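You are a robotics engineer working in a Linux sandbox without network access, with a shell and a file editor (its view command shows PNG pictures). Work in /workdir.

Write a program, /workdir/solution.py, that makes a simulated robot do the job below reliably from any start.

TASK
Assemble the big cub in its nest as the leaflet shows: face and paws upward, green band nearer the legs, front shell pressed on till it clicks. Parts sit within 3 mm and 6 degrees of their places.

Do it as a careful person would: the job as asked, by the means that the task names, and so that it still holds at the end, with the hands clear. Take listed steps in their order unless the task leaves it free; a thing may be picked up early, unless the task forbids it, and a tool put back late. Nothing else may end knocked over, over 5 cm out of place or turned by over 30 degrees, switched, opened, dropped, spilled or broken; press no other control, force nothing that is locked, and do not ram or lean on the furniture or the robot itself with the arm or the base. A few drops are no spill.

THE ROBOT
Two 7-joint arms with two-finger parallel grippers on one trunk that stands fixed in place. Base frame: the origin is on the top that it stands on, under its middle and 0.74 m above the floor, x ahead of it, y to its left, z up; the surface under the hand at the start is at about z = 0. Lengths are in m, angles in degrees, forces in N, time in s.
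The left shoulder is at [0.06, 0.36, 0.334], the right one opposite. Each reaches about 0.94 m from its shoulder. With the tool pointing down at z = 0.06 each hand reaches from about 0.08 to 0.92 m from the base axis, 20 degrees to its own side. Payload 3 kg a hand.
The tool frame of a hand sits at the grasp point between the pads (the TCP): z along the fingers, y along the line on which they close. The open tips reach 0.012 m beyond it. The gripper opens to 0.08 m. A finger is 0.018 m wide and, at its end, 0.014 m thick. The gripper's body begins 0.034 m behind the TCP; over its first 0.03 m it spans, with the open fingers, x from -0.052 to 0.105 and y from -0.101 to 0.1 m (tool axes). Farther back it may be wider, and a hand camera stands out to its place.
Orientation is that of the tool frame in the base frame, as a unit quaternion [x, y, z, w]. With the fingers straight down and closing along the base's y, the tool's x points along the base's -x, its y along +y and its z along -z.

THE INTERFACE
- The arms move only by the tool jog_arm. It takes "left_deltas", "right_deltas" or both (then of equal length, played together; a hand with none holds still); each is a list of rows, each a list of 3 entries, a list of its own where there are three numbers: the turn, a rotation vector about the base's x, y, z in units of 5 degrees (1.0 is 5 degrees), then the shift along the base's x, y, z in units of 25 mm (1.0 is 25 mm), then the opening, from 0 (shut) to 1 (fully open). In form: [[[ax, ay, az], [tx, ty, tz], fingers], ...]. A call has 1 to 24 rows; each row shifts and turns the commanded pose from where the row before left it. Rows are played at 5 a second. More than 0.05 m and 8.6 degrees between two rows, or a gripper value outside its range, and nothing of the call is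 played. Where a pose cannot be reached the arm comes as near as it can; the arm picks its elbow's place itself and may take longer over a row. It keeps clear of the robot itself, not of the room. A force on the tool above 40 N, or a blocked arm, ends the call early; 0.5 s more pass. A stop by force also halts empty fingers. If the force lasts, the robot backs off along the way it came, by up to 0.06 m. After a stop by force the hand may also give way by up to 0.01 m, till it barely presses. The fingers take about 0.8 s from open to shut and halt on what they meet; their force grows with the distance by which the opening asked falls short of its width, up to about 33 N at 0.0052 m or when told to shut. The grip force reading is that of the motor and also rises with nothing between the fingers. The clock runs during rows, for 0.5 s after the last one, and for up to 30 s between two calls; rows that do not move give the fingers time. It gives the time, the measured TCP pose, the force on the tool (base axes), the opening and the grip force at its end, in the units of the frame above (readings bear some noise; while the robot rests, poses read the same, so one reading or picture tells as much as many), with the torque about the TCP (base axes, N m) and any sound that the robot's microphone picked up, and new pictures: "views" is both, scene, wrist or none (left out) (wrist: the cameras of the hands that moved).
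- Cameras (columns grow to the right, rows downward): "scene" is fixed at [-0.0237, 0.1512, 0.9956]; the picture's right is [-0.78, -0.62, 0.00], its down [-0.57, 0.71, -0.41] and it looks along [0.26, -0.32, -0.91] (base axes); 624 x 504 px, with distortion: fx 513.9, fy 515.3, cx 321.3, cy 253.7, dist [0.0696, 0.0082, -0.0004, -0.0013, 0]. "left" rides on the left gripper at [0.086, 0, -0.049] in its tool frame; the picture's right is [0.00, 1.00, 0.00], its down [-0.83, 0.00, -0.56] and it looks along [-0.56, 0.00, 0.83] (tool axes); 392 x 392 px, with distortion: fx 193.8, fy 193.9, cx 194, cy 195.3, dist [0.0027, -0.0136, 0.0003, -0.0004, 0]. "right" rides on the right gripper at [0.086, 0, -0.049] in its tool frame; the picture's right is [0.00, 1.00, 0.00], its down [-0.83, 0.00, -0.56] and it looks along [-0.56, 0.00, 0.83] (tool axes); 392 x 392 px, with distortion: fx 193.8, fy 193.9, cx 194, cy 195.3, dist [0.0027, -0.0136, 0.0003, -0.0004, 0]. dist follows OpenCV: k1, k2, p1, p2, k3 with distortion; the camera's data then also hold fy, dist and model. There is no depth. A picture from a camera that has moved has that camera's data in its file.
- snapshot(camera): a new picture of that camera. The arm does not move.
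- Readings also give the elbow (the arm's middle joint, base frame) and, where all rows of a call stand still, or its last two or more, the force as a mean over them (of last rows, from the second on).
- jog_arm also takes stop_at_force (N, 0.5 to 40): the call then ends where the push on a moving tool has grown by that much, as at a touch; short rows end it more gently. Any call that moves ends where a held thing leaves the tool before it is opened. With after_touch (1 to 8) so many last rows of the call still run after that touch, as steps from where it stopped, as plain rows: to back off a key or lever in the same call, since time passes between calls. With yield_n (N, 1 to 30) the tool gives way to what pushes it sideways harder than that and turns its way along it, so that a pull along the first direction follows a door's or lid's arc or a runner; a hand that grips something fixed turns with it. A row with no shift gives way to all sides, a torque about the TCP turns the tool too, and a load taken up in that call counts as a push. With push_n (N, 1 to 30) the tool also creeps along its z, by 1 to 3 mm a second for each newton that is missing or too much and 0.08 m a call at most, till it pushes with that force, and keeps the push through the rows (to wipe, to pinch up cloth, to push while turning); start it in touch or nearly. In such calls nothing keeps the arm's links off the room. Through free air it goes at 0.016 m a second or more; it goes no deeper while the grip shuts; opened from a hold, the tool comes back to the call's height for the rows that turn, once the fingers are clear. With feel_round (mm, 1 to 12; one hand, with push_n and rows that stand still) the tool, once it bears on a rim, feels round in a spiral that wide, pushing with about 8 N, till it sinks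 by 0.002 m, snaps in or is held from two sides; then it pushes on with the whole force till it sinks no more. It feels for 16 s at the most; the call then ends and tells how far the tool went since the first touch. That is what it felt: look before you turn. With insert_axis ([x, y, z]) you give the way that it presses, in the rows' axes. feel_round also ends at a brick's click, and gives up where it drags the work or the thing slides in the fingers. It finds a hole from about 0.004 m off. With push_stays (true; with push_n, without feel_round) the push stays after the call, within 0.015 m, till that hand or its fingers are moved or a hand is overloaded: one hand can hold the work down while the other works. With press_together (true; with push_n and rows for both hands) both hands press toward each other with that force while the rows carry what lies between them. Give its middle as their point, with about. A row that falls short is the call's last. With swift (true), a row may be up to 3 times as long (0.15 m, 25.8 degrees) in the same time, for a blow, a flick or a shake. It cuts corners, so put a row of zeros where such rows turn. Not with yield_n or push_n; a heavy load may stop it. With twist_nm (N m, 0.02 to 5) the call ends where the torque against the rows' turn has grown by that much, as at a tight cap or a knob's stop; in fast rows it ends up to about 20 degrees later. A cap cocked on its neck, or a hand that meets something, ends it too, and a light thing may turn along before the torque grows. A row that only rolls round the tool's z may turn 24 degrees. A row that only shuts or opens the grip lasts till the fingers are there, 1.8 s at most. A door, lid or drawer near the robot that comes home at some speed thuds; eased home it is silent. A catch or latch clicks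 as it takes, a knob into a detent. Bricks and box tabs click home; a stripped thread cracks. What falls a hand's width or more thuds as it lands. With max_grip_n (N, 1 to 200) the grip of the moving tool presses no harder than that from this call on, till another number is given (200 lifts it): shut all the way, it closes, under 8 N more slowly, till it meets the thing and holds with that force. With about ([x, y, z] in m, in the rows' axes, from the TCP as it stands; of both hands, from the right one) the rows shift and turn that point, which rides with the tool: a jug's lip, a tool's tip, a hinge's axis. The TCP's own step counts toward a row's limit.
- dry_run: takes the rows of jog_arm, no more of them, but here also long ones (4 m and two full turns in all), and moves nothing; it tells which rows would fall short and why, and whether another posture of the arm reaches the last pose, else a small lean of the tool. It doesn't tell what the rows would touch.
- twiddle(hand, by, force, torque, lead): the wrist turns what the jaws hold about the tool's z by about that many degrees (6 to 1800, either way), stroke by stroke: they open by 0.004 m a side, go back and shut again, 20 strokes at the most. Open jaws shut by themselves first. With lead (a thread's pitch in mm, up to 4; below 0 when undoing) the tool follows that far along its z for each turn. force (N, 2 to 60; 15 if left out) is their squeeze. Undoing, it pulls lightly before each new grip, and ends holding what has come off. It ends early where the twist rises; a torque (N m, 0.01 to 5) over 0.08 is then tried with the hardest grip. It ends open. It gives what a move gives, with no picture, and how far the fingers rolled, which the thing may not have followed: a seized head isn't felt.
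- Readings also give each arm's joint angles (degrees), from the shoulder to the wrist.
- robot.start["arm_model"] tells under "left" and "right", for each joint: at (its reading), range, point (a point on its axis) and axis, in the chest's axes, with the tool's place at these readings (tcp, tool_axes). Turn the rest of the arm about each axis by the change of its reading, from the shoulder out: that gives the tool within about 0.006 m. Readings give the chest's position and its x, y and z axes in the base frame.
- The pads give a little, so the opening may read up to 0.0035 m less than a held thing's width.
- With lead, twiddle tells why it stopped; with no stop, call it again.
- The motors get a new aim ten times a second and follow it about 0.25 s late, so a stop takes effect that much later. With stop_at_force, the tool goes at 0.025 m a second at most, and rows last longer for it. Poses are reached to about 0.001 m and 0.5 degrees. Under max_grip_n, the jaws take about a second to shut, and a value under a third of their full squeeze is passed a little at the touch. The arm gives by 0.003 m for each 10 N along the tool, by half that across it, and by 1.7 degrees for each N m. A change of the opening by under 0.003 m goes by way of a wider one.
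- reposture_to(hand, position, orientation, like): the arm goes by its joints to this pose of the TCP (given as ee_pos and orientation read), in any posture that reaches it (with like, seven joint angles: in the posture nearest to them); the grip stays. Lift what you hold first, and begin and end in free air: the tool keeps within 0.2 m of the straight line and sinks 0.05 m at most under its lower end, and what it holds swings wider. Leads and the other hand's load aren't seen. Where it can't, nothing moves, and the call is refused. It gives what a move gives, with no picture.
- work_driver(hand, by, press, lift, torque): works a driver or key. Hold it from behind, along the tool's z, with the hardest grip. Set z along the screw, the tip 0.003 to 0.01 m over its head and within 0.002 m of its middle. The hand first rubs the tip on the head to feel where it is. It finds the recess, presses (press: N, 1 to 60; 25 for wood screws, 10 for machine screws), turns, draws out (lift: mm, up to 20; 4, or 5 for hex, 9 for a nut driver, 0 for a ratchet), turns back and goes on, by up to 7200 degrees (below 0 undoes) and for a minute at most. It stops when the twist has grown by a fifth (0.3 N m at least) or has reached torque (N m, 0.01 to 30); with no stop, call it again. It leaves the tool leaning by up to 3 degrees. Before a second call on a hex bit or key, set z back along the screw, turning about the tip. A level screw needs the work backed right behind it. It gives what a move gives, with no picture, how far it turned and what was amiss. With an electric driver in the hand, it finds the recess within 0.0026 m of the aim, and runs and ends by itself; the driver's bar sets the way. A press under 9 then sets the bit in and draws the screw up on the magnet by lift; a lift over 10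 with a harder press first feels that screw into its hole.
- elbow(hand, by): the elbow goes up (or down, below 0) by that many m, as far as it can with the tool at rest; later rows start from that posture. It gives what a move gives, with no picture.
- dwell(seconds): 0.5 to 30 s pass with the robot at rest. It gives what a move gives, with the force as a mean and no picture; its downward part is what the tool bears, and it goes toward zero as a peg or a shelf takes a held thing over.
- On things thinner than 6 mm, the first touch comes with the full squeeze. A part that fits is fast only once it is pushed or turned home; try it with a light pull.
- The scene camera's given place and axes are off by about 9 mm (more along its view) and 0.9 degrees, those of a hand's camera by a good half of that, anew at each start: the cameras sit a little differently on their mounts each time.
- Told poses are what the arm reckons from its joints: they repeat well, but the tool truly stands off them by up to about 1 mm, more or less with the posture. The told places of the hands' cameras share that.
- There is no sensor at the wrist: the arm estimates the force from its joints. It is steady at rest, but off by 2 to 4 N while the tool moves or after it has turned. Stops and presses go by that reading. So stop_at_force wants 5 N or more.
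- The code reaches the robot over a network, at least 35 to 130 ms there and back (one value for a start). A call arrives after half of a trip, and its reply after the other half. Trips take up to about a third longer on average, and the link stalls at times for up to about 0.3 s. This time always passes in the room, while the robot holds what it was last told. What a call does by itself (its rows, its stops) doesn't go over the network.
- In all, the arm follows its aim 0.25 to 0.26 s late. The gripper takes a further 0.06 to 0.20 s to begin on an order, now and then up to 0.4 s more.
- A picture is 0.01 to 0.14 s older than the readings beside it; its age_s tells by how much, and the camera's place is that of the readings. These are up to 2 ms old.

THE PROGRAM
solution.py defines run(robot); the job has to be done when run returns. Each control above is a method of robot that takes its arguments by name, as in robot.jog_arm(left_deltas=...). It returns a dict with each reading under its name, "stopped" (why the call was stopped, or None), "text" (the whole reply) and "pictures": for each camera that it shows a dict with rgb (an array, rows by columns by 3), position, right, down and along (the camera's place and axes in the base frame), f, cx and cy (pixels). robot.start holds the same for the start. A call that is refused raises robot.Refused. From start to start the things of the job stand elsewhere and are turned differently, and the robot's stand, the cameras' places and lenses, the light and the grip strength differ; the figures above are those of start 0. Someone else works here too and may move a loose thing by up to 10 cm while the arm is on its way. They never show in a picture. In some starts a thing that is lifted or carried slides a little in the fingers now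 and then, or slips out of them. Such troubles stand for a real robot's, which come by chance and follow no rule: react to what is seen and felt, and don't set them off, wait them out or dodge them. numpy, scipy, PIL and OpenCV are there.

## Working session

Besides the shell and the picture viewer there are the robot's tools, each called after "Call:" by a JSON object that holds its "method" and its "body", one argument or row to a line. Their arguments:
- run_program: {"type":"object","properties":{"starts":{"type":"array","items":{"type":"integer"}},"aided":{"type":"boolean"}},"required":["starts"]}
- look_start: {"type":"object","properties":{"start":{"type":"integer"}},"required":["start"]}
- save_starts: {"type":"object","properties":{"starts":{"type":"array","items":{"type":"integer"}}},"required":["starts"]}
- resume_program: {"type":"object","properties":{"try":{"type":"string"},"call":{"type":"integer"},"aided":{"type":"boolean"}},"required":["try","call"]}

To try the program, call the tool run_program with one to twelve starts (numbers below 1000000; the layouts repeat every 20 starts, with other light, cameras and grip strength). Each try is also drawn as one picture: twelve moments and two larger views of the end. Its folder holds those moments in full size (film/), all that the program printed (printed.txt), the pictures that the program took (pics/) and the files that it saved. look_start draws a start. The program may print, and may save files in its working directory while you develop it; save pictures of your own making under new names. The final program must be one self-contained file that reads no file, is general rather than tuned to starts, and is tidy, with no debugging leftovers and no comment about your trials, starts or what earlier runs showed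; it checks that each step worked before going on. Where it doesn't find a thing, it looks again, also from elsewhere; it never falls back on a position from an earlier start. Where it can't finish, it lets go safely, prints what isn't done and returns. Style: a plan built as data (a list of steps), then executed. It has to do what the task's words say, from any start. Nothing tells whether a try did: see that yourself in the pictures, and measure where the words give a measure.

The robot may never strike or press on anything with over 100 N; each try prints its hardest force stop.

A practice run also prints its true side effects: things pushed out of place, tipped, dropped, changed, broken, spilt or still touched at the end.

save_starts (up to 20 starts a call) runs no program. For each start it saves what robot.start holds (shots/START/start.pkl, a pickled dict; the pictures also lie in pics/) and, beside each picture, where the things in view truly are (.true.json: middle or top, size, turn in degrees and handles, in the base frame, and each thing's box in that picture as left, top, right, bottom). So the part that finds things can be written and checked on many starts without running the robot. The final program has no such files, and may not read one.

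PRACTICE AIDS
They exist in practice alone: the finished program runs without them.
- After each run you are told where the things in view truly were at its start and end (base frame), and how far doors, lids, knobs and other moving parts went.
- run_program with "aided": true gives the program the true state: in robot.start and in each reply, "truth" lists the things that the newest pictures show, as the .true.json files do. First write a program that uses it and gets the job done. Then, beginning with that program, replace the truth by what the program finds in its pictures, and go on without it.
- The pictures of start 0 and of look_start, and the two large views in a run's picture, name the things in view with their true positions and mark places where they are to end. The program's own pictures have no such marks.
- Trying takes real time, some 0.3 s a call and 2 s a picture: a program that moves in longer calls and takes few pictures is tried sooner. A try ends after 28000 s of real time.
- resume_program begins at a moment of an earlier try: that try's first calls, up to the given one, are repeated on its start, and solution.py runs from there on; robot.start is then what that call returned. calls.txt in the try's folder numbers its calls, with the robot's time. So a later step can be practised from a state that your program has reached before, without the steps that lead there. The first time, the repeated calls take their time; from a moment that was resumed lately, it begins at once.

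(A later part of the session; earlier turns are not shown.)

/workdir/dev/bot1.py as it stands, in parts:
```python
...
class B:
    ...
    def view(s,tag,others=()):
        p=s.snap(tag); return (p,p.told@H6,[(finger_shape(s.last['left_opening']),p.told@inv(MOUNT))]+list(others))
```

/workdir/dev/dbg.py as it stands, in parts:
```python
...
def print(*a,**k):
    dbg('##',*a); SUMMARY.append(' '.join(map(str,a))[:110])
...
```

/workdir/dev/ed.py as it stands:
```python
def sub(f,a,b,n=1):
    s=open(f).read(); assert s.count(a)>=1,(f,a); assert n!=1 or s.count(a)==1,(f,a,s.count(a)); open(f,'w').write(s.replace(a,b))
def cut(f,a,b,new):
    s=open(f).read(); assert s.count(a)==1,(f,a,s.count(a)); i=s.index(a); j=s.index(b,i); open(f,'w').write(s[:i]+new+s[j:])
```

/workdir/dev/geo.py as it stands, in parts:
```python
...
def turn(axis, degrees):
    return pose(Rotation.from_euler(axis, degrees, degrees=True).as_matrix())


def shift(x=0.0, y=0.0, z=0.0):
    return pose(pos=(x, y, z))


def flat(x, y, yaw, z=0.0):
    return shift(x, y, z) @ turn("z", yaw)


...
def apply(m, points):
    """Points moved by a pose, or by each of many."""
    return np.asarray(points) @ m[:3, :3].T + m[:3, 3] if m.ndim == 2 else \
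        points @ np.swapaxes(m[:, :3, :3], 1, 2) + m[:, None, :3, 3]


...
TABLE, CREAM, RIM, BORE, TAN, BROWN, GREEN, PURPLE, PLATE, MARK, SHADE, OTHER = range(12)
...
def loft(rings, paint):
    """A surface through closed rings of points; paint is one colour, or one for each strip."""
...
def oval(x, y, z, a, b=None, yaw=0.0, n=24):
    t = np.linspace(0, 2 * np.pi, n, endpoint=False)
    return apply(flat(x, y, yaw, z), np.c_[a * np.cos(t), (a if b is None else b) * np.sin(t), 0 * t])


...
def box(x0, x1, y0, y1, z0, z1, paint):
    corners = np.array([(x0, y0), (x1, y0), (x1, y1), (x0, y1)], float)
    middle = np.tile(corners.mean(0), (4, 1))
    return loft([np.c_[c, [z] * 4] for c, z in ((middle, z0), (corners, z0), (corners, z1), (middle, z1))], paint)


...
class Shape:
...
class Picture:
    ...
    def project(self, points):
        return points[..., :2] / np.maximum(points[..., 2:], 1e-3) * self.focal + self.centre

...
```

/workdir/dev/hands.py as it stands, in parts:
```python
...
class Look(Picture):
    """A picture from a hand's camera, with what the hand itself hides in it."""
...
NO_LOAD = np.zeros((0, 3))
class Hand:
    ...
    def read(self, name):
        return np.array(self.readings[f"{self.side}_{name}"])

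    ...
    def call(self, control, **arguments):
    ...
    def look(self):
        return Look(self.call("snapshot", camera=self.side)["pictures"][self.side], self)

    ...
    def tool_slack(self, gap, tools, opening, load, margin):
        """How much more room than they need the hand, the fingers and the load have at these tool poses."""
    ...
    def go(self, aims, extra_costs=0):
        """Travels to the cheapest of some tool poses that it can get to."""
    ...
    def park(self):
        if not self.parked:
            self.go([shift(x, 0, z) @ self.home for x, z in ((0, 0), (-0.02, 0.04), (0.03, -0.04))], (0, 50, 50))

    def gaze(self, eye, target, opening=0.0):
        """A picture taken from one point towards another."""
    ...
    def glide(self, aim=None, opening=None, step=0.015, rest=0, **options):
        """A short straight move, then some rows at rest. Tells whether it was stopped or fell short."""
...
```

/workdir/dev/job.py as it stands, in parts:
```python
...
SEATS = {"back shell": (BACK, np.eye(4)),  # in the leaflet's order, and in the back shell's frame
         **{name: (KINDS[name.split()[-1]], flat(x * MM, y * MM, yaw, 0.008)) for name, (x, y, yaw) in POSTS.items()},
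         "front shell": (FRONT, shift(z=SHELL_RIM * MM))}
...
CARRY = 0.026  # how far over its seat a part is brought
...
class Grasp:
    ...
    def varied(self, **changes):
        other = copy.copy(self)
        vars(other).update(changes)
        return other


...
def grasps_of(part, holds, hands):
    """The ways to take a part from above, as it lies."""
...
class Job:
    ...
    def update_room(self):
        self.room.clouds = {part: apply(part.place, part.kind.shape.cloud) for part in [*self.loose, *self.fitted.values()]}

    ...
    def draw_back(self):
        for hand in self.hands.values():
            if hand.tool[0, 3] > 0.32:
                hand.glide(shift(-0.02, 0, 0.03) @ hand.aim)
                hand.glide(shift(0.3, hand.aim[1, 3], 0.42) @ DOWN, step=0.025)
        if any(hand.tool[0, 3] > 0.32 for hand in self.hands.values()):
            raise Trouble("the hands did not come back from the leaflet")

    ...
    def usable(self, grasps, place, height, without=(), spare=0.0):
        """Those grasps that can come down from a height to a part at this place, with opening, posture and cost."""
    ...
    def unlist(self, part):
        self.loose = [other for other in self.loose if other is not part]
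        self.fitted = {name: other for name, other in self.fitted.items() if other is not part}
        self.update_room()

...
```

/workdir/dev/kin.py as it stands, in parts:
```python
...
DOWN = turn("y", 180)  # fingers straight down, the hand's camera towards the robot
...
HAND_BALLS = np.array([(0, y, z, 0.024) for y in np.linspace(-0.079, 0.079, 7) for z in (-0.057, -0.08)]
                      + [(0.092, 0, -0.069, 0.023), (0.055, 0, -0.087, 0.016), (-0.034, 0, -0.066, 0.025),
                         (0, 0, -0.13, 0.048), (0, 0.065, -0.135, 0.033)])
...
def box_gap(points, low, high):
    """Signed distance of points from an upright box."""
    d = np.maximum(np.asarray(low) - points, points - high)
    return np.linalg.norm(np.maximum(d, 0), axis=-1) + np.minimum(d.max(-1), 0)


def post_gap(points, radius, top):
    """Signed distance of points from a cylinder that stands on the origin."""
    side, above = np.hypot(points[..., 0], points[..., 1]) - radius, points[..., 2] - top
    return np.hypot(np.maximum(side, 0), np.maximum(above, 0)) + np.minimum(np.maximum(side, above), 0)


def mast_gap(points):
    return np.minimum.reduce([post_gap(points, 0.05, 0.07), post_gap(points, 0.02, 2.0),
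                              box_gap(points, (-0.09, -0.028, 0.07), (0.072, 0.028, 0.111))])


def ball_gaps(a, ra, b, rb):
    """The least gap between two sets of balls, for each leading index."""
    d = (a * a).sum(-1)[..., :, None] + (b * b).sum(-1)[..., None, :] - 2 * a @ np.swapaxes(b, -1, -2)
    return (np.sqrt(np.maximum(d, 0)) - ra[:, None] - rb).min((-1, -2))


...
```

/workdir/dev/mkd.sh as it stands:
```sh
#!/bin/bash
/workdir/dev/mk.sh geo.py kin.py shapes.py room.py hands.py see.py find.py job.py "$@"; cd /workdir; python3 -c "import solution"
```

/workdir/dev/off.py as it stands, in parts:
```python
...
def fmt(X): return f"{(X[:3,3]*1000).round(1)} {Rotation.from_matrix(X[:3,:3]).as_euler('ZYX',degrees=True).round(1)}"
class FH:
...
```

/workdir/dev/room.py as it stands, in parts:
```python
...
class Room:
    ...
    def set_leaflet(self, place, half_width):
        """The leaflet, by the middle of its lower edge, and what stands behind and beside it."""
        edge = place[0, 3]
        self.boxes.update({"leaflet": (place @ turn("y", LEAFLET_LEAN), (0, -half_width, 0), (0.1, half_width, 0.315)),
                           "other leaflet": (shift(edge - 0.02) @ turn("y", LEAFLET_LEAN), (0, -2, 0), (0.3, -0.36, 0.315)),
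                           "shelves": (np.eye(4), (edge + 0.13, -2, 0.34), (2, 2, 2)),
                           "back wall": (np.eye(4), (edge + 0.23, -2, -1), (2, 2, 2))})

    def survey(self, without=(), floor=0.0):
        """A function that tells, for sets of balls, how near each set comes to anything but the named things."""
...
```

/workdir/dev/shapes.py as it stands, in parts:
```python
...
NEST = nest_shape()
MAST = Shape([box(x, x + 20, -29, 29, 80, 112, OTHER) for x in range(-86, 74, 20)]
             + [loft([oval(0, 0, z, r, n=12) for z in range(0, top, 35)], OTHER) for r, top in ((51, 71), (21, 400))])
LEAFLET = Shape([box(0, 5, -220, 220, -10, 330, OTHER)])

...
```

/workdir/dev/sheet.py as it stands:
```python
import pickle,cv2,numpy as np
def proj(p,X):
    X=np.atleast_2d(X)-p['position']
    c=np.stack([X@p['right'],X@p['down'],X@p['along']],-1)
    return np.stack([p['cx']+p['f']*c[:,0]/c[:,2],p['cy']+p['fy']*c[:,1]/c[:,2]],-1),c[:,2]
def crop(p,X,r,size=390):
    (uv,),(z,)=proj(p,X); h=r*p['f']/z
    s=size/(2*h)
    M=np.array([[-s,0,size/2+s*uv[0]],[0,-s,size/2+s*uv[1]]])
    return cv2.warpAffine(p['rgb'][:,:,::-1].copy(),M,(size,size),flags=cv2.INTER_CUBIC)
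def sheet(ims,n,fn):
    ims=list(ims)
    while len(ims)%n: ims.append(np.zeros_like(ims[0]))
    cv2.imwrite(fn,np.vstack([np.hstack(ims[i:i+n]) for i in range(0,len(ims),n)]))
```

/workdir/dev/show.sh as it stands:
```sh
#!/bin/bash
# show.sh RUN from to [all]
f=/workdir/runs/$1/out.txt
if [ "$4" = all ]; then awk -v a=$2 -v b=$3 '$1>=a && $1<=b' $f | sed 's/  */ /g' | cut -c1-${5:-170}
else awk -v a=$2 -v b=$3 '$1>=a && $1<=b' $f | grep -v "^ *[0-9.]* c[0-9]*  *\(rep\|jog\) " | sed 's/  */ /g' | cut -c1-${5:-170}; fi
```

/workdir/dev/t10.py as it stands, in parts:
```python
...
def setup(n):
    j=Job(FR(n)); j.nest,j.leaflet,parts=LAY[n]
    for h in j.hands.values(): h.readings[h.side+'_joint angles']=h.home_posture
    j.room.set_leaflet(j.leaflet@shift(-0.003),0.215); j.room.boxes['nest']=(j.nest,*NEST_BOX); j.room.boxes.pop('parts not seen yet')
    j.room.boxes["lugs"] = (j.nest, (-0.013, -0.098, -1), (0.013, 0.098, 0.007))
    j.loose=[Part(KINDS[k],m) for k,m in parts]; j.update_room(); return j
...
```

```bash
cd /workdir/dev; grep -n "choose\|##" ../runs/029_start10/out.txt | head -30;  grep -n "choose\|##" ../runs/029_start35/out.txt | head -40
```

```text
51:  65.9 c48 === choose back shell [280.3 165.1   0. ] [2.2 0.  0. ] ('right', 'back shell', -2, 0, 0, 0) 6 0.0638 
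177: 147.5 c83 === choose left leg [ 418.3 -211.1    0. ] [102.9   0.    0. ] ('right', 'leg', 30, 0, 0, 0) 4 0.0337 
256: 192.6 c110 === choose right leg [ 374.  -243.7    0. ] [-160.3    0.     0. ] ('left', 'leg', 30, 0, 0, 0) 7 0.0337 
356: 250.3 c143 === choose left arm [ 264.3 -169.9   -0. ] [-171.4    0.     0. ] ('left', 'arm', 30, 0, 0, 0) 14 0.0308 
452: 298.0 c171 === choose right arm [114.7 -80.6  -0. ] [94.4  0.   0. ] ('left', 'arm', 30, 0, 0, -10) 73 0.0308 
468: 318.8 c185 ## the arm is not as it was last seen
491: 365.7 c204 ## found no arm that a hand can take
492: 365.7 c204 ## found no arm that a hand can take
493: 365.7 c204 ## found no arm that a hand can take
494: 365.7 c204 ## found no arm that a hand can take
495: 365.7 c204 ## found no arm that a hand can take
496: 365.7 c204 ## found no arm that a hand can take
497: 365.7 c204 ## found no arm that a hand can take
498: 365.7 c204 ## found no arm that a hand can take
499: 365.7 c204 ## found no arm that a hand can take
500: 365.7 c204 ## found no arm that a hand can take
501: 365.7 c204 ## found no arm that a hand can take
502: 365.7 c204 ## found no arm that a hand can take
503: 365.7 c204 ## found no arm that a hand can take
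504: 365.7 c204 ## found no arm that a hand can take
505: 365.7 c204 ## found no arm that a hand can take
506: 365.7 c204 ## found no arm that a hand can take
507: 365.7 c204 ## found no arm that a hand can take
508: 365.7 c204 ## found no arm that a hand can take
509: 365.7 c204 ## found no arm that a hand can take
512: 399.5 c206 ## not done: fit right arm, fit head, true up, fit front shell, press home, true up, stand clear
57:  79.9 c54 === choose back shell [112.1 130.4   0. ] [17.5  0.   0. ] ('left', 'back shell', -2, 0, 180, -10) 90 0.0638 
173: 165.3 c92 === choose left leg [ 252.2 -259.2    0. ] [-106.    0.    0.] ('left', 'leg', 36, 0, 0, -30) 192 0.0337 
206: 186.1 c104 ## set aside leg 3
231: 219.3 c125 === choose left leg [ 217.7 -134.3    0. ] [-150.1    0.     0. ] ('left', 'leg', 30, 0, 180, 30) 161 0.0337 
290: 248.5 c142 ## cannot see how the leg sits in the fingers
293: 256.0 c144 ## set aside leg 0
310: 278.1 c158 === choose left leg [ 217.3 -165.8    0. ] [149.8   0.    0. ] ('left', 'leg', 30, 0, 0, -30) 137 0.0337 
383: 310.0 c175 ## cannot see how the leg sits in the fingers
385: 314.1 c176 ## set aside leg 0
408: 346.1 c195 === choose left leg [ 219.8 -162.5    0. ] [158.3   0.    0. ] ('right', 'leg', 30, 0, 180, 30) 177 0.0337 
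487: 384.3 c218 ## cannot see how the leg sits in the fingers
490: 392.7 c220 ## set aside leg 0
509: 416.3 c236 === choose left leg [ 205.3 -122.8   -0. ] [-120.3    0.     0. ] ('right', 'leg', 36, 0, 180, 30) 205 0.0337 
551: 445.3 c254 ## cannot see how the leg sits in the fingers
553: 451.9 c255 ## set aside leg 0
573: 476.7 c272 === choose left leg [ 219.5 -141.6   -0. ] [-165.    0.    0.] ('left', 'leg', 36, 0, 180, 30) 208 0.0337 
636: 517.1 c293 ## cannot see how the leg sits in the fingers
639: 524.4 c295 ## set aside leg 0
656: 544.2 c309 === choose left leg [ 246.4 -165.6    0. ] [149.5   0.    0. ] ('left', 'leg', 30, 0, 180, 30) 228 0.0337 
728: 577.9 c325 ## cannot see how the leg sits in the fingers
731: 584.7 c327 ## set aside leg 0
748: 604.7 c341 === choose left leg [ 246.6 -165.9    0. ] [149.8   0.    0. ] ('right', 'leg', 30, 0, 180, 30) 250 0.0337 
829: 651.6 c366 ## cannot see how the leg sits in the fingers
832: 658.5 c368 ## set aside leg 0
850: 680.2 c383 === choose left leg [ 219.6 -141.7   -0. ] [-165.    0.    0.] ('left', 'leg', 36, 0, 180, 30) 278 0.0337 
912: 717.2 c403 ## cannot see how the leg sits in the fingers
915: 723.8 c405 ## set aside leg 0
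932: 744.6 c419 === choose left leg [ 216.3 -166.2    0. ] [149.4   0.    0. ] ('right', 'leg', 30, 0, 0, -30) 161 0.0337 
968: 769.2 c434 ## set aside leg 9
993: 808.6 c455 === choose left leg [ 234.4 -125.2    0. ] [-120.8    0.     0. ] ('right', 'leg', 30, 0, 0, -30) 141 0.0337 
1050: 841.5 c474 ## cannot see how the leg sits in the fingers
1052: 845.9 c475 ## set aside leg 0
1077: 889.3 c496 === choose left leg [156.4 134.7   0. ] [150.   0.   0.] ('left', 'leg', 36, 0, 0, -30) 213 0.0337 
1113: 922.2 c511 ## set aside leg 1
1136: 963.5 c530 === choose left leg [156.7 134.3   0. ] [150.   0.   0.] ('left', 'leg', 36, 0, 0, -30) 209 0.0337 
1170: 991.1 c543 ## set aside leg 2
1193:1033.5 c562 === choose left leg [156.1 134.5   0. ] [149.9   0.    0. ] ('left', 'leg', 36, 0, 0, -30) 209 0.0337 
1248:1066.5 c579 ## cannot see how the leg sits in the fingers
1250:1070.6 c580 ## set aside leg 0
1282:1120.3 c607 === choose left leg [ 216.5 -164.9    0. ] [150.5   0.    0. ] ('right', 'leg', 36, 0, 0, -30) 208 0.0337 
```

```bash
cd /workdir/dev; cp job.py job_v5b.py; cp kin.py kin_v5b.py; python3 - <<'E'
from ed import *
cut('kin.py','def mast_gap(points):','def ball_gaps','''def mast_gap(points):
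    posts = [post_gap(points, radius, top) for radius, top in ((0.05, 0.046), (0.035, 0.09), (0.02, 2.0))]
    return np.minimum.reduce(posts + [box_gap(points, (-0.033, -0.031, 0), (0.033, 0.031, 0.062)),
                                      box_gap(points, (-0.082, -0.02, 0.095), (0.064, 0.02, 0.103)) - 0.008])


''')
cut('shapes.py','MAST = Shape(','LEAFLET = Shape','''MAST = Shape([box(x, x + 20, -29, 29, 85, 112, OTHER) for x in range(-86, 74, 20)]
             + [loft([oval(0, 0, z, r, n=12) for z in np.linspace(0, top, top // 30 + 2)], OTHER)
                for r, top in ((52, 46), (43, 63), (36, 90), (21, 400))])
''')
E
python3 t10.py 15 10; grep -n "choose\|##" ../runs/027_start15/out.txt | head -20; cat ../shots/15/pics/*scene*.true.json | head -c 2500
```

```text
15: bs r-2,0,180,-10 92 | ll l30,0,180,30 194 | rl l24,0,0,-10 24 ASIDE [ 243 -288] | la l30,0,0,0 87 | ra l30,0,180,-10 129 | hh r33,0,0,30 109 | fs r-3,0,180,0 60 |  6
10: ra l30,0,0,-10 64 |  6
58:  77.4 c55 === choose back shell [112.6 129.6   0. ] [18.  0.  0.] ('left', 'back shell', -2, 0, 180, -10) 72 0.0638 
177: 164.0 c93 === choose left leg [ 253.4 -259.8    0. ] [-105.6    0.     0. ] ('left', 'leg', 30, 0, 0, -20) 90 0.0337 
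188: 179.9 c100 ## the leg is not between the fingers
190: 181.8 c101 === choose left leg [ 251.5 -258.8    0. ] [-105.    0.    0.] ('left', 'leg', 36, 0, 0, -20) 143 0.0337 
201: 191.8 c108 ## the leg is not between the fingers
203: 194.1 c109 === choose left leg [ 251.7 -259.     0. ] [-105.    0.    0.] ('right', 'leg', 30, 0, 0, -20) 160 0.0337 
224: 225.3 c126 ## the leg is not between the fingers
226: 227.2 c127 === choose left leg [ 251.8 -259.6    0. ] [-104.8    0.     0. ] ('left', 'leg', 30, 0, 0, -20) 164 0.0337 
247: 260.7 c144 ## the leg is not between the fingers
249: 262.6 c145 === choose left leg [ 104.8 -150.6    0. ] [-78.9   0.    0. ] ('left', 'leg', 30, 0, 180, 30) 183 0.0337 
292: 296.2 c166 ## cannot see how the leg sits in the fingers
294: 301.9 c167 ## set aside leg 0
330: 341.5 c200 === choose left leg [ 198.2 -180.    -0. ] [107.5   0.    0. ] ('left', 'leg', 36, 0, 0, -30) 139 0.0337 
342: 362.6 c208 ## the leg is not between the fingers
344: 364.6 c209 === choose left leg [ 197.7 -180.1   -0. ] [107.7   0.    0. ] ('right', 'leg', 36, 0, 0, -20) 168 0.0337 
483: 436.4 c248 === choose right leg [ 251.8 -258.6   -0. ] [-104.9    0.     0. ] ('left', 'leg', 24, 0, 0, -10) 24 0.0337 ASIDE
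502: 464.1 c263 ## set aside leg 0
521: 485.8 c278 === choose right leg [ 198.  -119.5   -0. ] [-105.2    0.     0. ] ('right', 'leg', 30, 0, 180, 30) 164 0.0337 
542: 513.8 c295 ## the leg is not in the fingers
577: 545.0 c314 ## studied [('leg', [151.0, -127.0, 12.0], 122)]
{"time_s": 0.0, "things": [{"name": "back shell", "centre": [0.112, 0.13, 0.014], "size": [0.05, 0.058, 0.027], "yaw": -72.0, "tilt": 0, "foot_top_z": [0.0, 0.027], "box": [227, 360, 263, 392]}, {"name": "big cub arm", "centre": [0.2, -0.213, 0.009], "size": [0.017, 0.053, 0.018], "yaw": 172.0, "tilt": 3, "foot_top_z": [-0.001, 0.018], "box": [308, 226, 326, 243]}, {"name": "big cub arm", "centre": [0.0, -0.194, 0.009], "size": [0.017, 0.053, 0.018], "yaw": 4.0, "tilt": 3, "foot_top_z": [-0.001, 0.018], "box": [388, 270, 404, 291]}, {"name": "big cub leg", "centre": [0.107, -0.171, 0.014], "size": [0.02, 0.054, 0.027], "yaw": -170.0, "tilt": 0, "foot_top_z": [0.0, 0.027], "box": [336, 251, 352, 275]}, {"name": "big cub leg", "centre": [0.246, -0.279, 0.014], "size": [0.02, 0.054, 0.027], "yaw": 165.0, "tilt": 0, "foot_top_z": [0.0, 0.027], "box": [307, 198, 327, 216]}, {"name": "big cub head", "centre": [0.007, 0.121, 0.018], "size": [0.051, 0.063, 0.035], "yaw": -73.0, "tilt": 0, "foot_top_z": [0.0, 0.035], "box": [277, 385, 319, 418]}, {"name": "big cub leaflet", "centre": [0.402, -0.082, 0.133], "size": [0.42, 0.193, 0.265], "yaw": -85.0, "tilt": 0, "foot_top_z": [0.0, 0.265], "box": [55, 67, 293, 328]}, {"name": "top plate", "centre": [0.195, -0.495, 0.007], "size": [0.17, 0.052, 0.014], "yaw": -87.0, "tilt": 0, "foot_top_z": [0.0, 0.014], "box": [358, 144, 389, 192]}]}
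```

```bash
cd /workdir/dev; cat > t24.py <<'E'
from t10 import *
j=setup(int(sys.argv[1])); print(fmt(j.nest),fmt(j.leaflet))
for name in SEATS:
    part=[p for p in j.loose if p.kind is SEATS[name][0]][0]
    seat=j.seat(name); gap=j.room.survey(); out=[]
    if name in sys.argv[2:]:
      for g in grasps_of(part,part.kind.holds,[j.hands['left']]):
        tools=np.array([shift(z=h)@seat@g.frame for h in (CARRY,0)])
        palm=apply(tools,HAND_BALLS[:,:3]); mg=(mast_gap(palm)-HAND_BALLS[:,3])
        ts=j.hands['left'].tool_slack(gap,tools,g.width+0.005,NO_LOAD,0)
        ok=[(h.side[0],round(u[0].cost-g.cost)) for h in j.hands.values() for u in [j.usable([g.varied(hand=h)],seat,CARRY)] if u]
        print(name,g.key[2:],'mast',(mg.min(1)*1000).round(),mg.argmin(1),'tool',(ts*1000).round(),ok)
    j.unlist(part); part.place=seat; j.fitted[name]=part; j.update_room()
E
python3 t24.py 15 "left leg"; bash show.sh 027_start15 362 436 | grep -v "fit\|truth" | head -30
```

```text
[136.9 -19.9   0. ] [-0.5  0.   0. ] [305.9 -90.4   0. ] [5. 0. 0.]
left leg (30, 0, 0, -30) mast [15.  4.] [ 8 16] tool [13.  3.] [('l', 63), ('r', 69)]
left leg (30, 0, 0, -20) mast [ 7. -7.] [ 8 16] tool [ 7. -7.] []
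left leg (30, 0, 0, -10) mast [ -2. -20.] [16 16] tool [ -2. -20.] []
left leg (30, 0, 0, 0) mast [-11. -30.] [16 16] tool [-11. -30.] []
left leg (30, 0, 0, 10) mast [-16. -25.] [ 8 16] tool [-16. -25.] []
left leg (30, 0, 0, 20) mast [-21. -25.] [8 8] tool [-21. -25.] []
left leg (30, 0, 0, 30) mast [-37. -37.] [18 18] tool [-37. -37.] []
left leg (30, 0, 0, 40) mast [-37. -37.] [18 18] tool [-37. -37.] []
left leg (30, 0, 0, 50) mast [-35. -29.] [ 8 11] tool [-35. -29.] []
left leg (30, 0, 180, -30) mast [-24. -30.] [4 3] tool [-24. -30.] []
left leg (30, 0, 180, -20) mast [-21. -25.] [4 4] tool [-21. -25.] []
left leg (30, 0, 180, -10) mast [-16. -22.] [4 4] tool [-16. -22.] []
left leg (30, 0, 180, 0) mast [-10. -13.] [4 4] tool [-10. -13.] []
left leg (30, 0, 180, 10) mast [-1. -4.] [4 4] tool [-1. -4.] []
left leg (30, 0, 180, 20) mast [7. 1.] [ 4 14] tool [7. 1.] [('l', 70), ('r', 97)]
left leg (30, 0, 180, 30) mast [15.  8.] [ 4 14] tool [13.  4.] [('l', 59), ('r', 71)]
left leg (30, 0, 180, 40) mast [24. 15.] [ 4 14] tool [18. -1.] []
left leg (30, 0, 180, 50) mast [31. 24.] [ 4 14] tool [ 13. -10.] []
left leg (36, 0, 0, -30) mast [10. -1.] [ 8 16] tool [ 8. -1.] []
left leg (36, 0, 0, -20) mast [  2. -13.] [ 8 16] tool [  2. -13.] []
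left leg (36, 0, 0, -10) mast [ -6. -25.] [ 8 16] tool [ -6. -25.] []
left leg (36, 0, 0, 0) mast [-14. -28.] [ 8 16] tool [-14. -28.] []
left leg (36, 0, 0, 10) mast [-18. -26.] [8 8] tool [-18. -26.] []
left leg (36, 0, 0, 20) mast [-24. -25.] [18  8] tool [-24. -25.] []
left leg (36, 0, 0, 30) mast [-40. -40.] [18 18] tool [-40. -40.] []
left leg (36, 0, 0, 40) mast [-33. -34.] [18  9] tool [-33. -34.] []
left leg (36, 0, 0, 50) mast [-35. -35.] [11 11] tool [-35. -35.] []
left leg (36, 0, 180, -30) mast [-24. -30.] [4 3] tool [-24. -30.] []
left leg (36, 0, 180, -20) mast [-21. -25.] [4 4] tool [-21. -25.] []
left leg (36, 0, 180, -10) mast [-18. -26.] [4 4] tool [-18. -26.] []
left leg (36, 0, 180, 0) mast [-14. -18.] [4 4] tool [-14. -18.] []
left leg (36, 0, 180, 10) mast [-6. -9.] [4 4] tool [-6. -9.] []
left leg (36, 0, 180, 20) mast [2. 0.] [4 4] tool [2. 0.] [('l', 75), ('r', 113)]
left leg (36, 0, 180, 30) mast [10.  8.] [ 4 14] tool [8. 4.] [('l', 63), ('r', 70)]
left leg (36, 0, 180, 40) mast [18. 14.] [ 4 14] tool [13. -2.] []
left leg (36, 0, 180, 50) mast [25. 22.] [ 4 14] tool [ 12. -12.] []
 362.6 c208 look 34 fetch/grip left
 362.6 c208 ## the leg is not between the fingers
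 364.6 c209 === choose left leg [ 197.7 -180.1 -0. ] [107.7 0. 0. ] ('right', 'leg', 36, 0, 0, -20) 168 0.0337 
 382.5 c219 look 35 fetch/hover right
 382.5 c219 notice 35 [('arm', '[ 203.1 -192.2 0. ] [-97.9 0. 0. ]', 0.3)] missing []
 388.0 c222 look 36 fetch/grip right
 393.1 c226 grasp [35.6 0. 18.1] [ 0.5 -21.3 -0.8] part [ 197.8 -182.6 35. ] [107.6 1.3 0.8]
 405.6 c233 look 38 deliver/line_up right
 405.6 c233 grasp [35.5 0.6 17.3] [ -1.8 -20.9 -2.7] part [126. -9.4 45.3] [152.7 -0.5 1.7]
 410.1 c235 look 39 deliver/line_up right
 410.1 c235 grasp [35.5 0.6 17.3] [ -1.8 -20.9 -2.7] part [125.4 -10.8 43.6] [149.9 -0.3 -0. ]
 414.4 c237 look 40 deliver/line_up right
 414.4 c237 grasp [35.5 0.6 17.3] [ -1.8 -20.9 -2.7] part [124.3 -11.6 34.2] [150. 0.2 0.2]
 419.6 c239 look 41 deliver/line_up right
 419.6 c239 grasp [35.5 0.6 17.3] [ -1.8 -20.9 -2.7] part [124.9 -11.5 26.6] [150.1 0.4 -0.2]
 429.4 c244 grasp [35.5 0.6 17.3] [ -1.8 -20.9 -2.7] part [124.5 -11.8 16.8] [149.6 -0.1 -0.1]
```

```bash
cd /workdir/dev; cat > e17.py <<'E'
import pickle
def run(robot):
    job=Job(robot); job.draw_back(); job.room.boxes.pop("parts not seen yet"); job.room.set_leaflet(shift(0.40),2.0)
    L,R=job.hands['left'],job.hands['right']; out=[]
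    R.park(); L.park()
    R.glide(opening=0.03)
    for yaw in (0,90,-90,180):
        try: R.go([flat(0.27,-0.09,yaw,0.33)@DOWN])
        except Trouble as t: print(t); continue
        R.park=lambda:None
        for eye in ((0.27,0.17,0.40),(0.27,0.15,0.30)):
            try:
                k=L.gaze(eye,(0.27,-0.09,0.39))
                out.append((dict(L.readings['pictures']['left']),R.tool,R.posture))
            except Trouble as t: print(t)
    pickle.dump(out,open('log.pkl','wb'))
E
./mkd.sh e17.py
```

```text
(no output)
```

Call:
{"method": "run_program", "body": {
  "starts": [0],
  "aided": true
}}

```text
start 0: the program ran to its end; ended at 54 s after 45 calls; force stops 0; side effects: none; picture: runs/030_start0/film.png
truly, at the start (base frame, m): back shell middle [0.269, 0.138, 0.014], turned -148.0 degrees; big cub arm middle [0.404, 0.064, 0.009], turned -106.0 degrees; big cub arm middle [0.122, -0.251, 0.009], turned 173.0 degrees; big cub leg middle [0.342, -0.203, 0.014], turned 7.0 degrees; big cub leg middle [0.364, -0.286, 0.014], turned 27.0 degrees; big cub head middle [0.211, -0.186, 0.018], turned 117.0 degrees; front shell middle [0.391, 0.147, 0.009], turned -118.0 degrees; big cub leaflet middle [0.554, -0.072, 0.133], turned -88.0 degrees; top plate middle [0.345, -0.495, 0.007], turned -87.0 degrees; trial mould leaflet middle [0.539, -0.72, 0.133], turned -90.0 degrees; cavity insert middle [0.255, -0.487, 0.011], turned -96.0 degrees; cavity insert middle [0.255, -0.555, 0.011], turned -82.0 degrees
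truly, at the end (base frame, m): back shell middle [0.269, 0.138, 0.014], turned -148.0 degrees; big cub arm middle [0.404, 0.064, 0.009], turned -106.0 degrees; big cub arm middle [0.122, -0.251, 0.009], turned 173.0 degrees; big cub leg middle [0.342, -0.203, 0.014], turned 7.0 degrees; big cub leg middle [0.364, -0.286, 0.014], turned 27.0 degrees; big cub head middle [0.211, -0.186, 0.018], turned 117.0 degrees; front shell middle [0.391, 0.147, 0.009], turned -118.0 degrees; big cub leaflet middle [0.554, -0.072, 0.133], turned -88.0 degrees
```

```bash
cd /workdir/dev; cat > t25.py <<'E'
from off import *
from sheet import sheet
out=pickle.load(open('../runs/030_start0/log.pkl','rb')); ims=[]
for p,tool,q in out[:6]:
    h=FH(); h.balance=np.ones(3,np.float32); k=Look(p,h); view=inv(k.eye)
    c=apply(view@tool,(0,0,-0.06)); uv=k.project(c); size=500; s=size/(2*0.13*k.focal[0]/c[2])
    M=np.array([[-s,0,size/2+s*uv[0]],[0,-s,size/2+s*uv[1]]])
    im=cv2.warpAffine(np.clip(k.rgb[:,:,::-1],0,255).astype(np.uint8),M,(size,size),flags=cv2.INTER_CUBIC)
    for i,b in enumerate(HAND_BALLS):
        c=apply(view@tool,b[:3]); q_=M@np.r_[k.project(c),1]
        cv2.circle(im,tuple(int(x) for x in q_),int(b[3]*k.focal[0]/c[2]*s),(0,0,255) if i==16 else (0,255,0),1)
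    ims.append(im)
print(len(out)); sheet(ims,3,'/tmp/v.png')
E
python3 t25.py
```

```text
8
```

View /tmp/v.png

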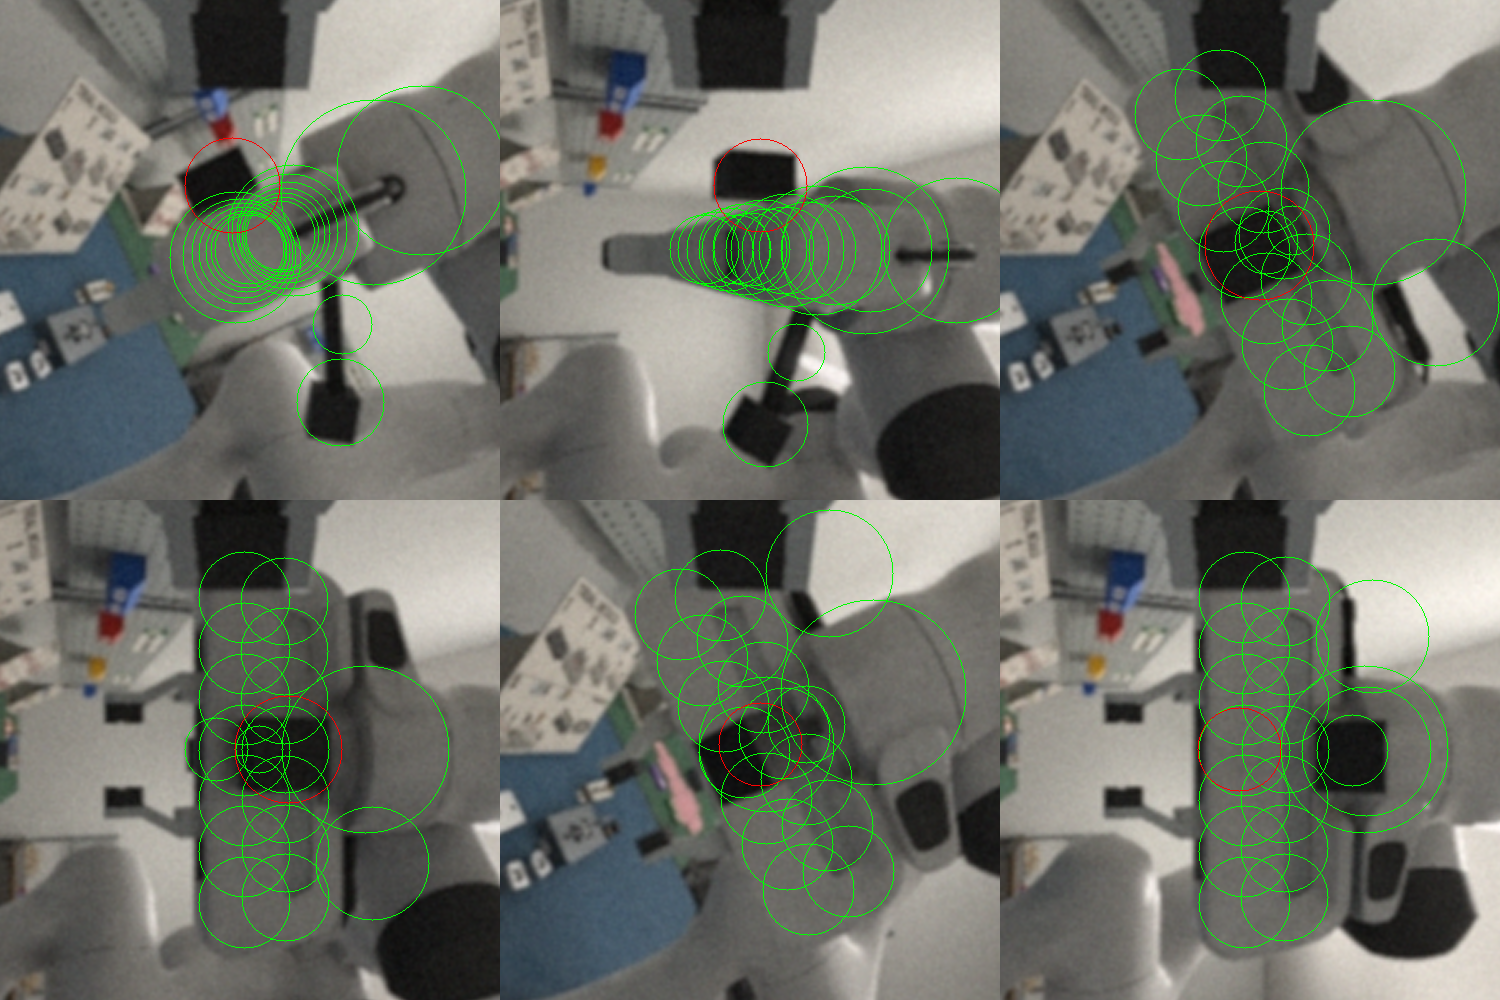

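```bash
cd /workdir/dev; bash show.sh 027_start15 400 436 all | grep "jog\|rep " | head -30; python3 view.py 027_start15 38w 41w 42w 43w;  cp /tmp/v.png /tmp/v1.png; bash show.sh 029_start15 181 216 | cut -c1-150| grep "look\|grasp\|gauge" | head -40
```

```text
 401.3 c229 rep r travel [ 206.7 -110.8 159.6] [134. 6.4 5.6] F [-0.1 -0.7 -3. ] op 0.0189 [ 17 -34 55 169 34 46 -95] 
 402.9 c230 rep r travel [179.6 -63.8 94.2] [143.9 -0.5 5.8] F [ 1.1 -0.2 -0.4] op 0.0185 [ 15 -5 57 166 17 23 -89] 
 404.6 c231 rep r travel [94.1 7.2 62.1] [150.1 -21.5 -0.8] F [-0.8 0.5 -0.8] op 0.0185 [ 11 25 59 164 -3 -1 -81] 
 405.6 c232 jog r deliver [93.9 7.4 62.2] [150.1 -21.3 -0.8] F [-1. 0.6 -0.4] op 0.0185 
 410.1 c234 jog r approach [93.7 7. 60.8] [148.3 -21. -2.8] F [-0.8 1.9 1. ] op 0.0185 
 414.4 c236 jog r approach [92.6 6.2 50.6] [148.1 -20.7 -2.5] F [ 1.6 -1.2 0. ] op 0.0185 
 419.6 c238 jog r approach [93. 6.4 43.4] [148.3 -20.5 -3. ] F [ 0.1 1.1 -0.3] op 0.0185 
 425.8 c240 jog r bear_down [93.1 6.7 39.5] [147.8 -21.2 -2.7] F [-0.3 0.1 -0.4] op 0.0185 
 427.0 c241 jog r bear_down [93.1 6.4 36.4] [147.8 -21.2 -2.7] F [-0.9 0.4 -1.4] op 0.0185 
 428.2 c242 jog r bear_down [93.4 6.5 34.6] [147.8 -21.2 -2.7] F [-1. 0.8 -0.1] op 0.0185 
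 429.4 c243 jog r bear_down [93.1 6.4 33.6] [147.8 -21.1 -2.7] F [-0.9 0.6 1.1] op 0.0185 
 433.4 c245 jog r release [93.2 6.6 33.9] [147.8 -21.1 -2.7] F [0.3 1.7 0.7] op 0.0333 
 435.0 c246 jog r release [93. 7. 68.9] [147.8 -21.1 -2.7] F [-1.3 -1.3 -2.4] op 0.0337 
 181.2 c95 look 19 verify/gaze left
 193.8 c102 look 20 fetch/hover left
 202.1 c105 look 21 fetch/grip left
 206.3 c108 look 22 fit/fetch left
 206.3 c108 fit gauge leg [ 104.2 -151.4 34.4] [-80.3 -0.1 0.1] moved [-0.2 0. 0.2] [-0.1 0.1 0. ] m 0.84 seen 302
 206.3 c108 grasp [27. 0. 17.8] [-179.9 30. -0. ] part [ 104.2 -151.4 34.4] [-80.3 -0.1 0.1]
 215.8 c115 look 23 deliver/line_up left
 215.8 c115 fit gauge leg [123.2 -11.2 43.6] [150.3 0.2 -0.1] moved [ 0. -0. -0.] [ 0. -0. 0.] m 0.12 seen 41
 215.8 c115 fit gauge leg [123.9 -10.7 44. ] [151.7 0.5 -0.4] moved [-0.3 -0.8 0.4] [ 1.4 0.3 -0.2] m 0.32 seen 40
 215.8 c115 fit gauge leg [124.8 -8.8 43.9] [155.7 0.4 -0.1] moved [-0.2 -2.9 0.3] [ 5.4 0.2 -0. ] m 0.31 seen 41
 215.8 c115 fit gauge leg [122.1 -13.8 43.9] [145.1 0.3 0. ] moved [-0.3 2.7 0.3] [-5.1 0.1 0.1] m 0.31 seen 41
 215.8 c115 fit gauge leg [124.1 -10.3 44.3] [151.8 1.8 -2.3] moved [-0.3 -1.2 0.7] [ 1.6 1.5 -2.1] m 0.32 seen 40
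 215.8 c115 fit gauge leg [125.2 -12.8 47.7] [149.9 4.8 0.5] moved [-2.4 0.3 4. ] [-0.4 4.6 0.6] m 0.11 seen 43
 215.8 c115 fit gauge leg [121.4 -11. 40.7] [149.4 -2.6 1. ] moved [ 1.7 0.7 -2.9] [-0.9 -2.8 1.2] m 0.26 seen 36
 215.8 c115 fit gauge leg [125.1 -7.1 43.3] [158.8 0.9 0.4] moved [ 0.5 -4.5 -0.3] [8.5 0.6 0.5] m 0.22 seen 41
 215.8 c115 fit gauge leg [121.7 -15.9 43.6] [140.7 -0.9 -2.3] moved [-0.9 4.8 0. ] [-9.6 -1.1 -2.2] m 0.48 seen 38
 215.8 c115 fit gauge leg [125.1 -12.8 47.7] [149.8 4.8 0.7] moved [-2.4 0.4 4.1] [-0.5 4.6 0.8] m 0.17 seen 44
 215.8 c115 fit gauge leg [121.9 -10.8 40.6] [149.6 -2.9 -0.9] moved [ 1.5 0.3 -3. ] [-0.7 -3.1 -0.8] m 0.30 seen 37
 215.8 c115 fit gauge leg [125. -12.7 46.9] [149.7 3.5 -0.1] moved [-2.3 0.3 3.3] [-0.6 3.3 0. ] m 0.09 seen 44
 215.8 c115 fit gauge leg [119.8 -10.4 38.3] [148.6 -4.8 1.2] moved [ 3.5 1.1 -5.3] [-1.7 -5. 1.4] m 0.32 seen 27
 215.8 c115 fit gauge leg [122.7 -11.1 44. ] [149.9 1.5 -0.4] moved [0.5 0.2 0.4] [-0.4 1.3 -0.3] m 0.18 seen 39
 215.8 c115 fit gauge leg [121.2 -10.6 40.8] [149.5 -2.3 0.1] moved [ 2.1 0.5 -2.8] [-0.8 -2.5 0.3] m 0.22 seen 39
 215.8 c115 grasp [27. 0. 17.8] [-179.9 30. -0. ] part [123.3 -11.3 43.6] [150.3 0.2 -0.1]
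```

View /tmp/v1.png

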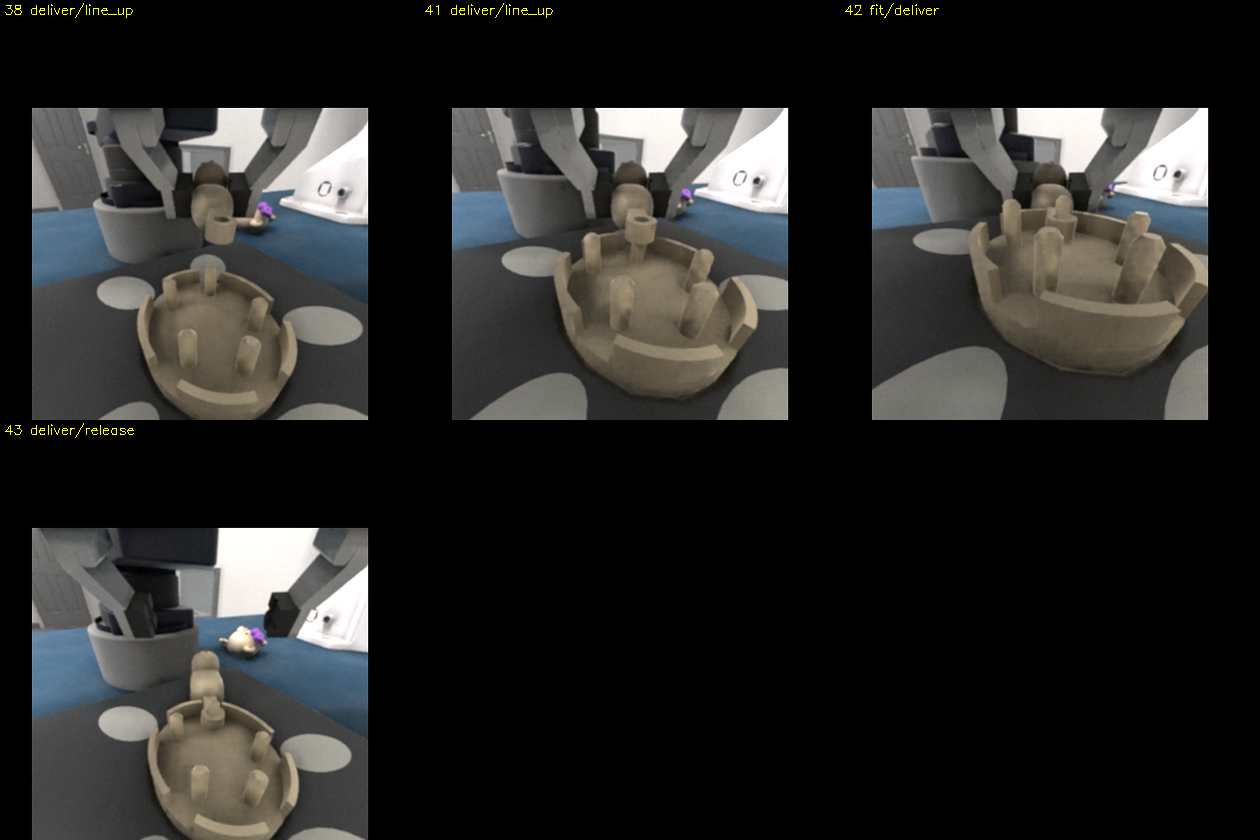

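```bash
cd /workdir/dev; python3 - <<'E'
from view import *
from sheet import sheet
L=pickle.load(open('/workdir/runs/029_start15/log.pkl','rb'))
print([(i,p['tag']) for i,p in enumerate(L[20:45],20)])
ims=[cv2.resize(np.ascontiguousarray(L[i]['rgb'][::-1,::-1,::-1]),(588,588),interpolation=cv2.INTER_CUBIC) for i in (23,34,35)]
sheet(ims,3,'/tmp/v2.png')
E
```

```text
[(20, 'fetch/hover'), (21, 'fetch/grip'), (22, 'fit/fetch'), (23, 'deliver/line_up'), (24, 'set_aside/release'), (25, 'search/gaze'), (26, 'verify/gaze'), (27, 'fetch/hover'), (28, 'fetch/grip'), (29, 'fit/fetch'), (30, 'set_aside/release'), (31, 'search/gaze'), (32, 'verify/gaze'), (33, 'fetch/hover'), (34, 'fetch/grip'), (35, 'fit/fetch'), (36, 'deliver/line_up'), (37, 'set_aside/release'), (38, 'search/gaze'), (39, 'verify/gaze'), (40, 'fetch/hover'), (41, 'fetch/grip'), (42, 'fit/fetch'), (43, 'deliver/line_up'), (44, 'set_aside/release')]
```

View /tmp/v2.png

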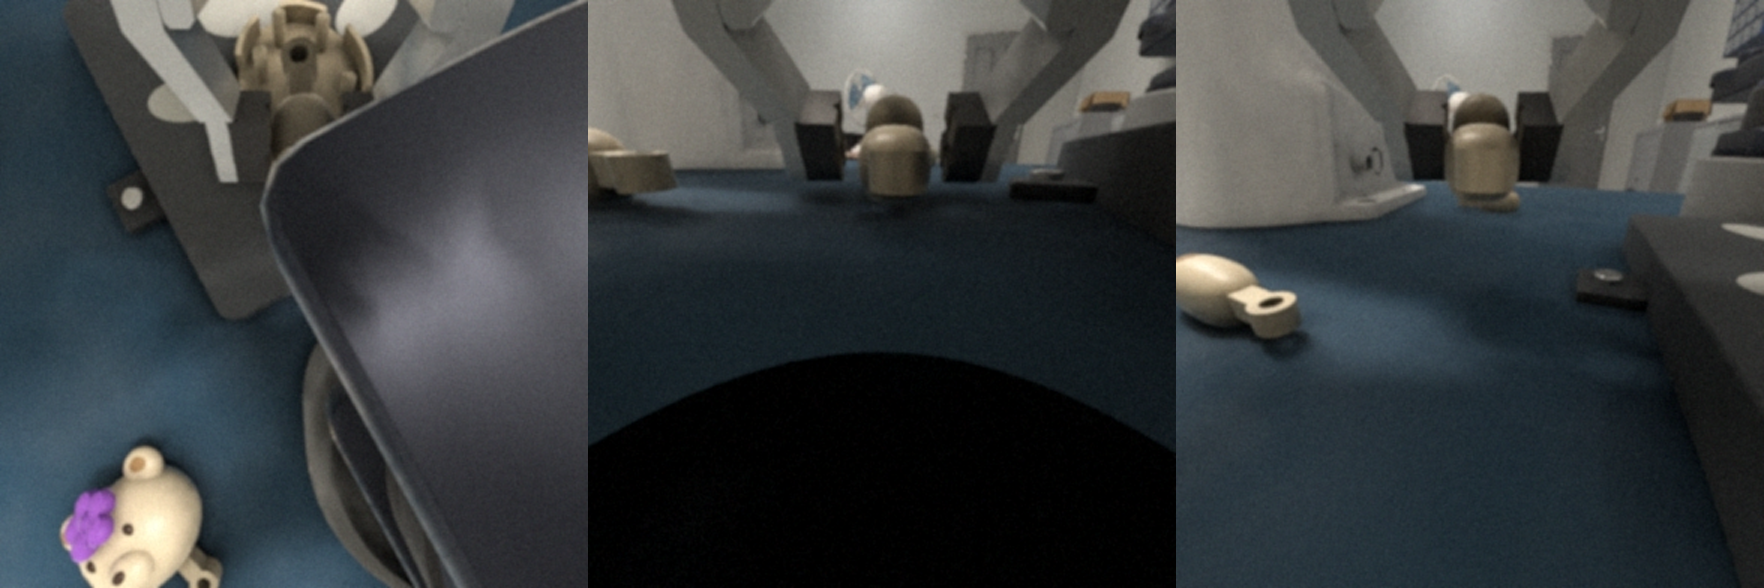

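```bash
cd /workdir/dev; cat > e18.py <<'E'
import pickle
np.set_printoptions(suppress=True)
def run(robot):
    job=Job(robot); job.draw_back(); job.room.boxes.pop("parts not seen yet"); job.room.set_leaflet(shift(0.42),2.0)
    L,R=job.hands['left'],job.hands['right']; out=[]
    R.park(); L.park()
    R.glide(opening=0.0)
    R.go([shift(0.13,0,0.1)@turn('y',55)@DOWN, shift(0.13,0,0.1)@turn('y',45)@DOWN])
    print(R.tool.round(3))
    r=robot.dry_run(right_deltas=[[[0,0,0],[-0.2,0,0],0]]*20); print(r['text'][:500])
    for k in range(20):
        r=R.call('jog_arm',right_deltas=[[[0,0,0],[-0.16,0,0],0]]+[[[0,0,0],[0,0,0],0]]*2,views='none',stop_at_force=6)
        print((R.tool[:3,3]*1000).round(),R.read('ft_force'),r['stopped'],'reach' in r['text'])
        if r['stopped'] or 'reach' in r['text']: print(r['text'][:300]); break
    R.look(); out.append(dict(R.readings['pictures']['right']))
    cv2.imwrite('end.png',out[0]['rgb'][::-1,::-1,::-1])
E
./mkd.sh e18.py
```

```text
(no output)
```

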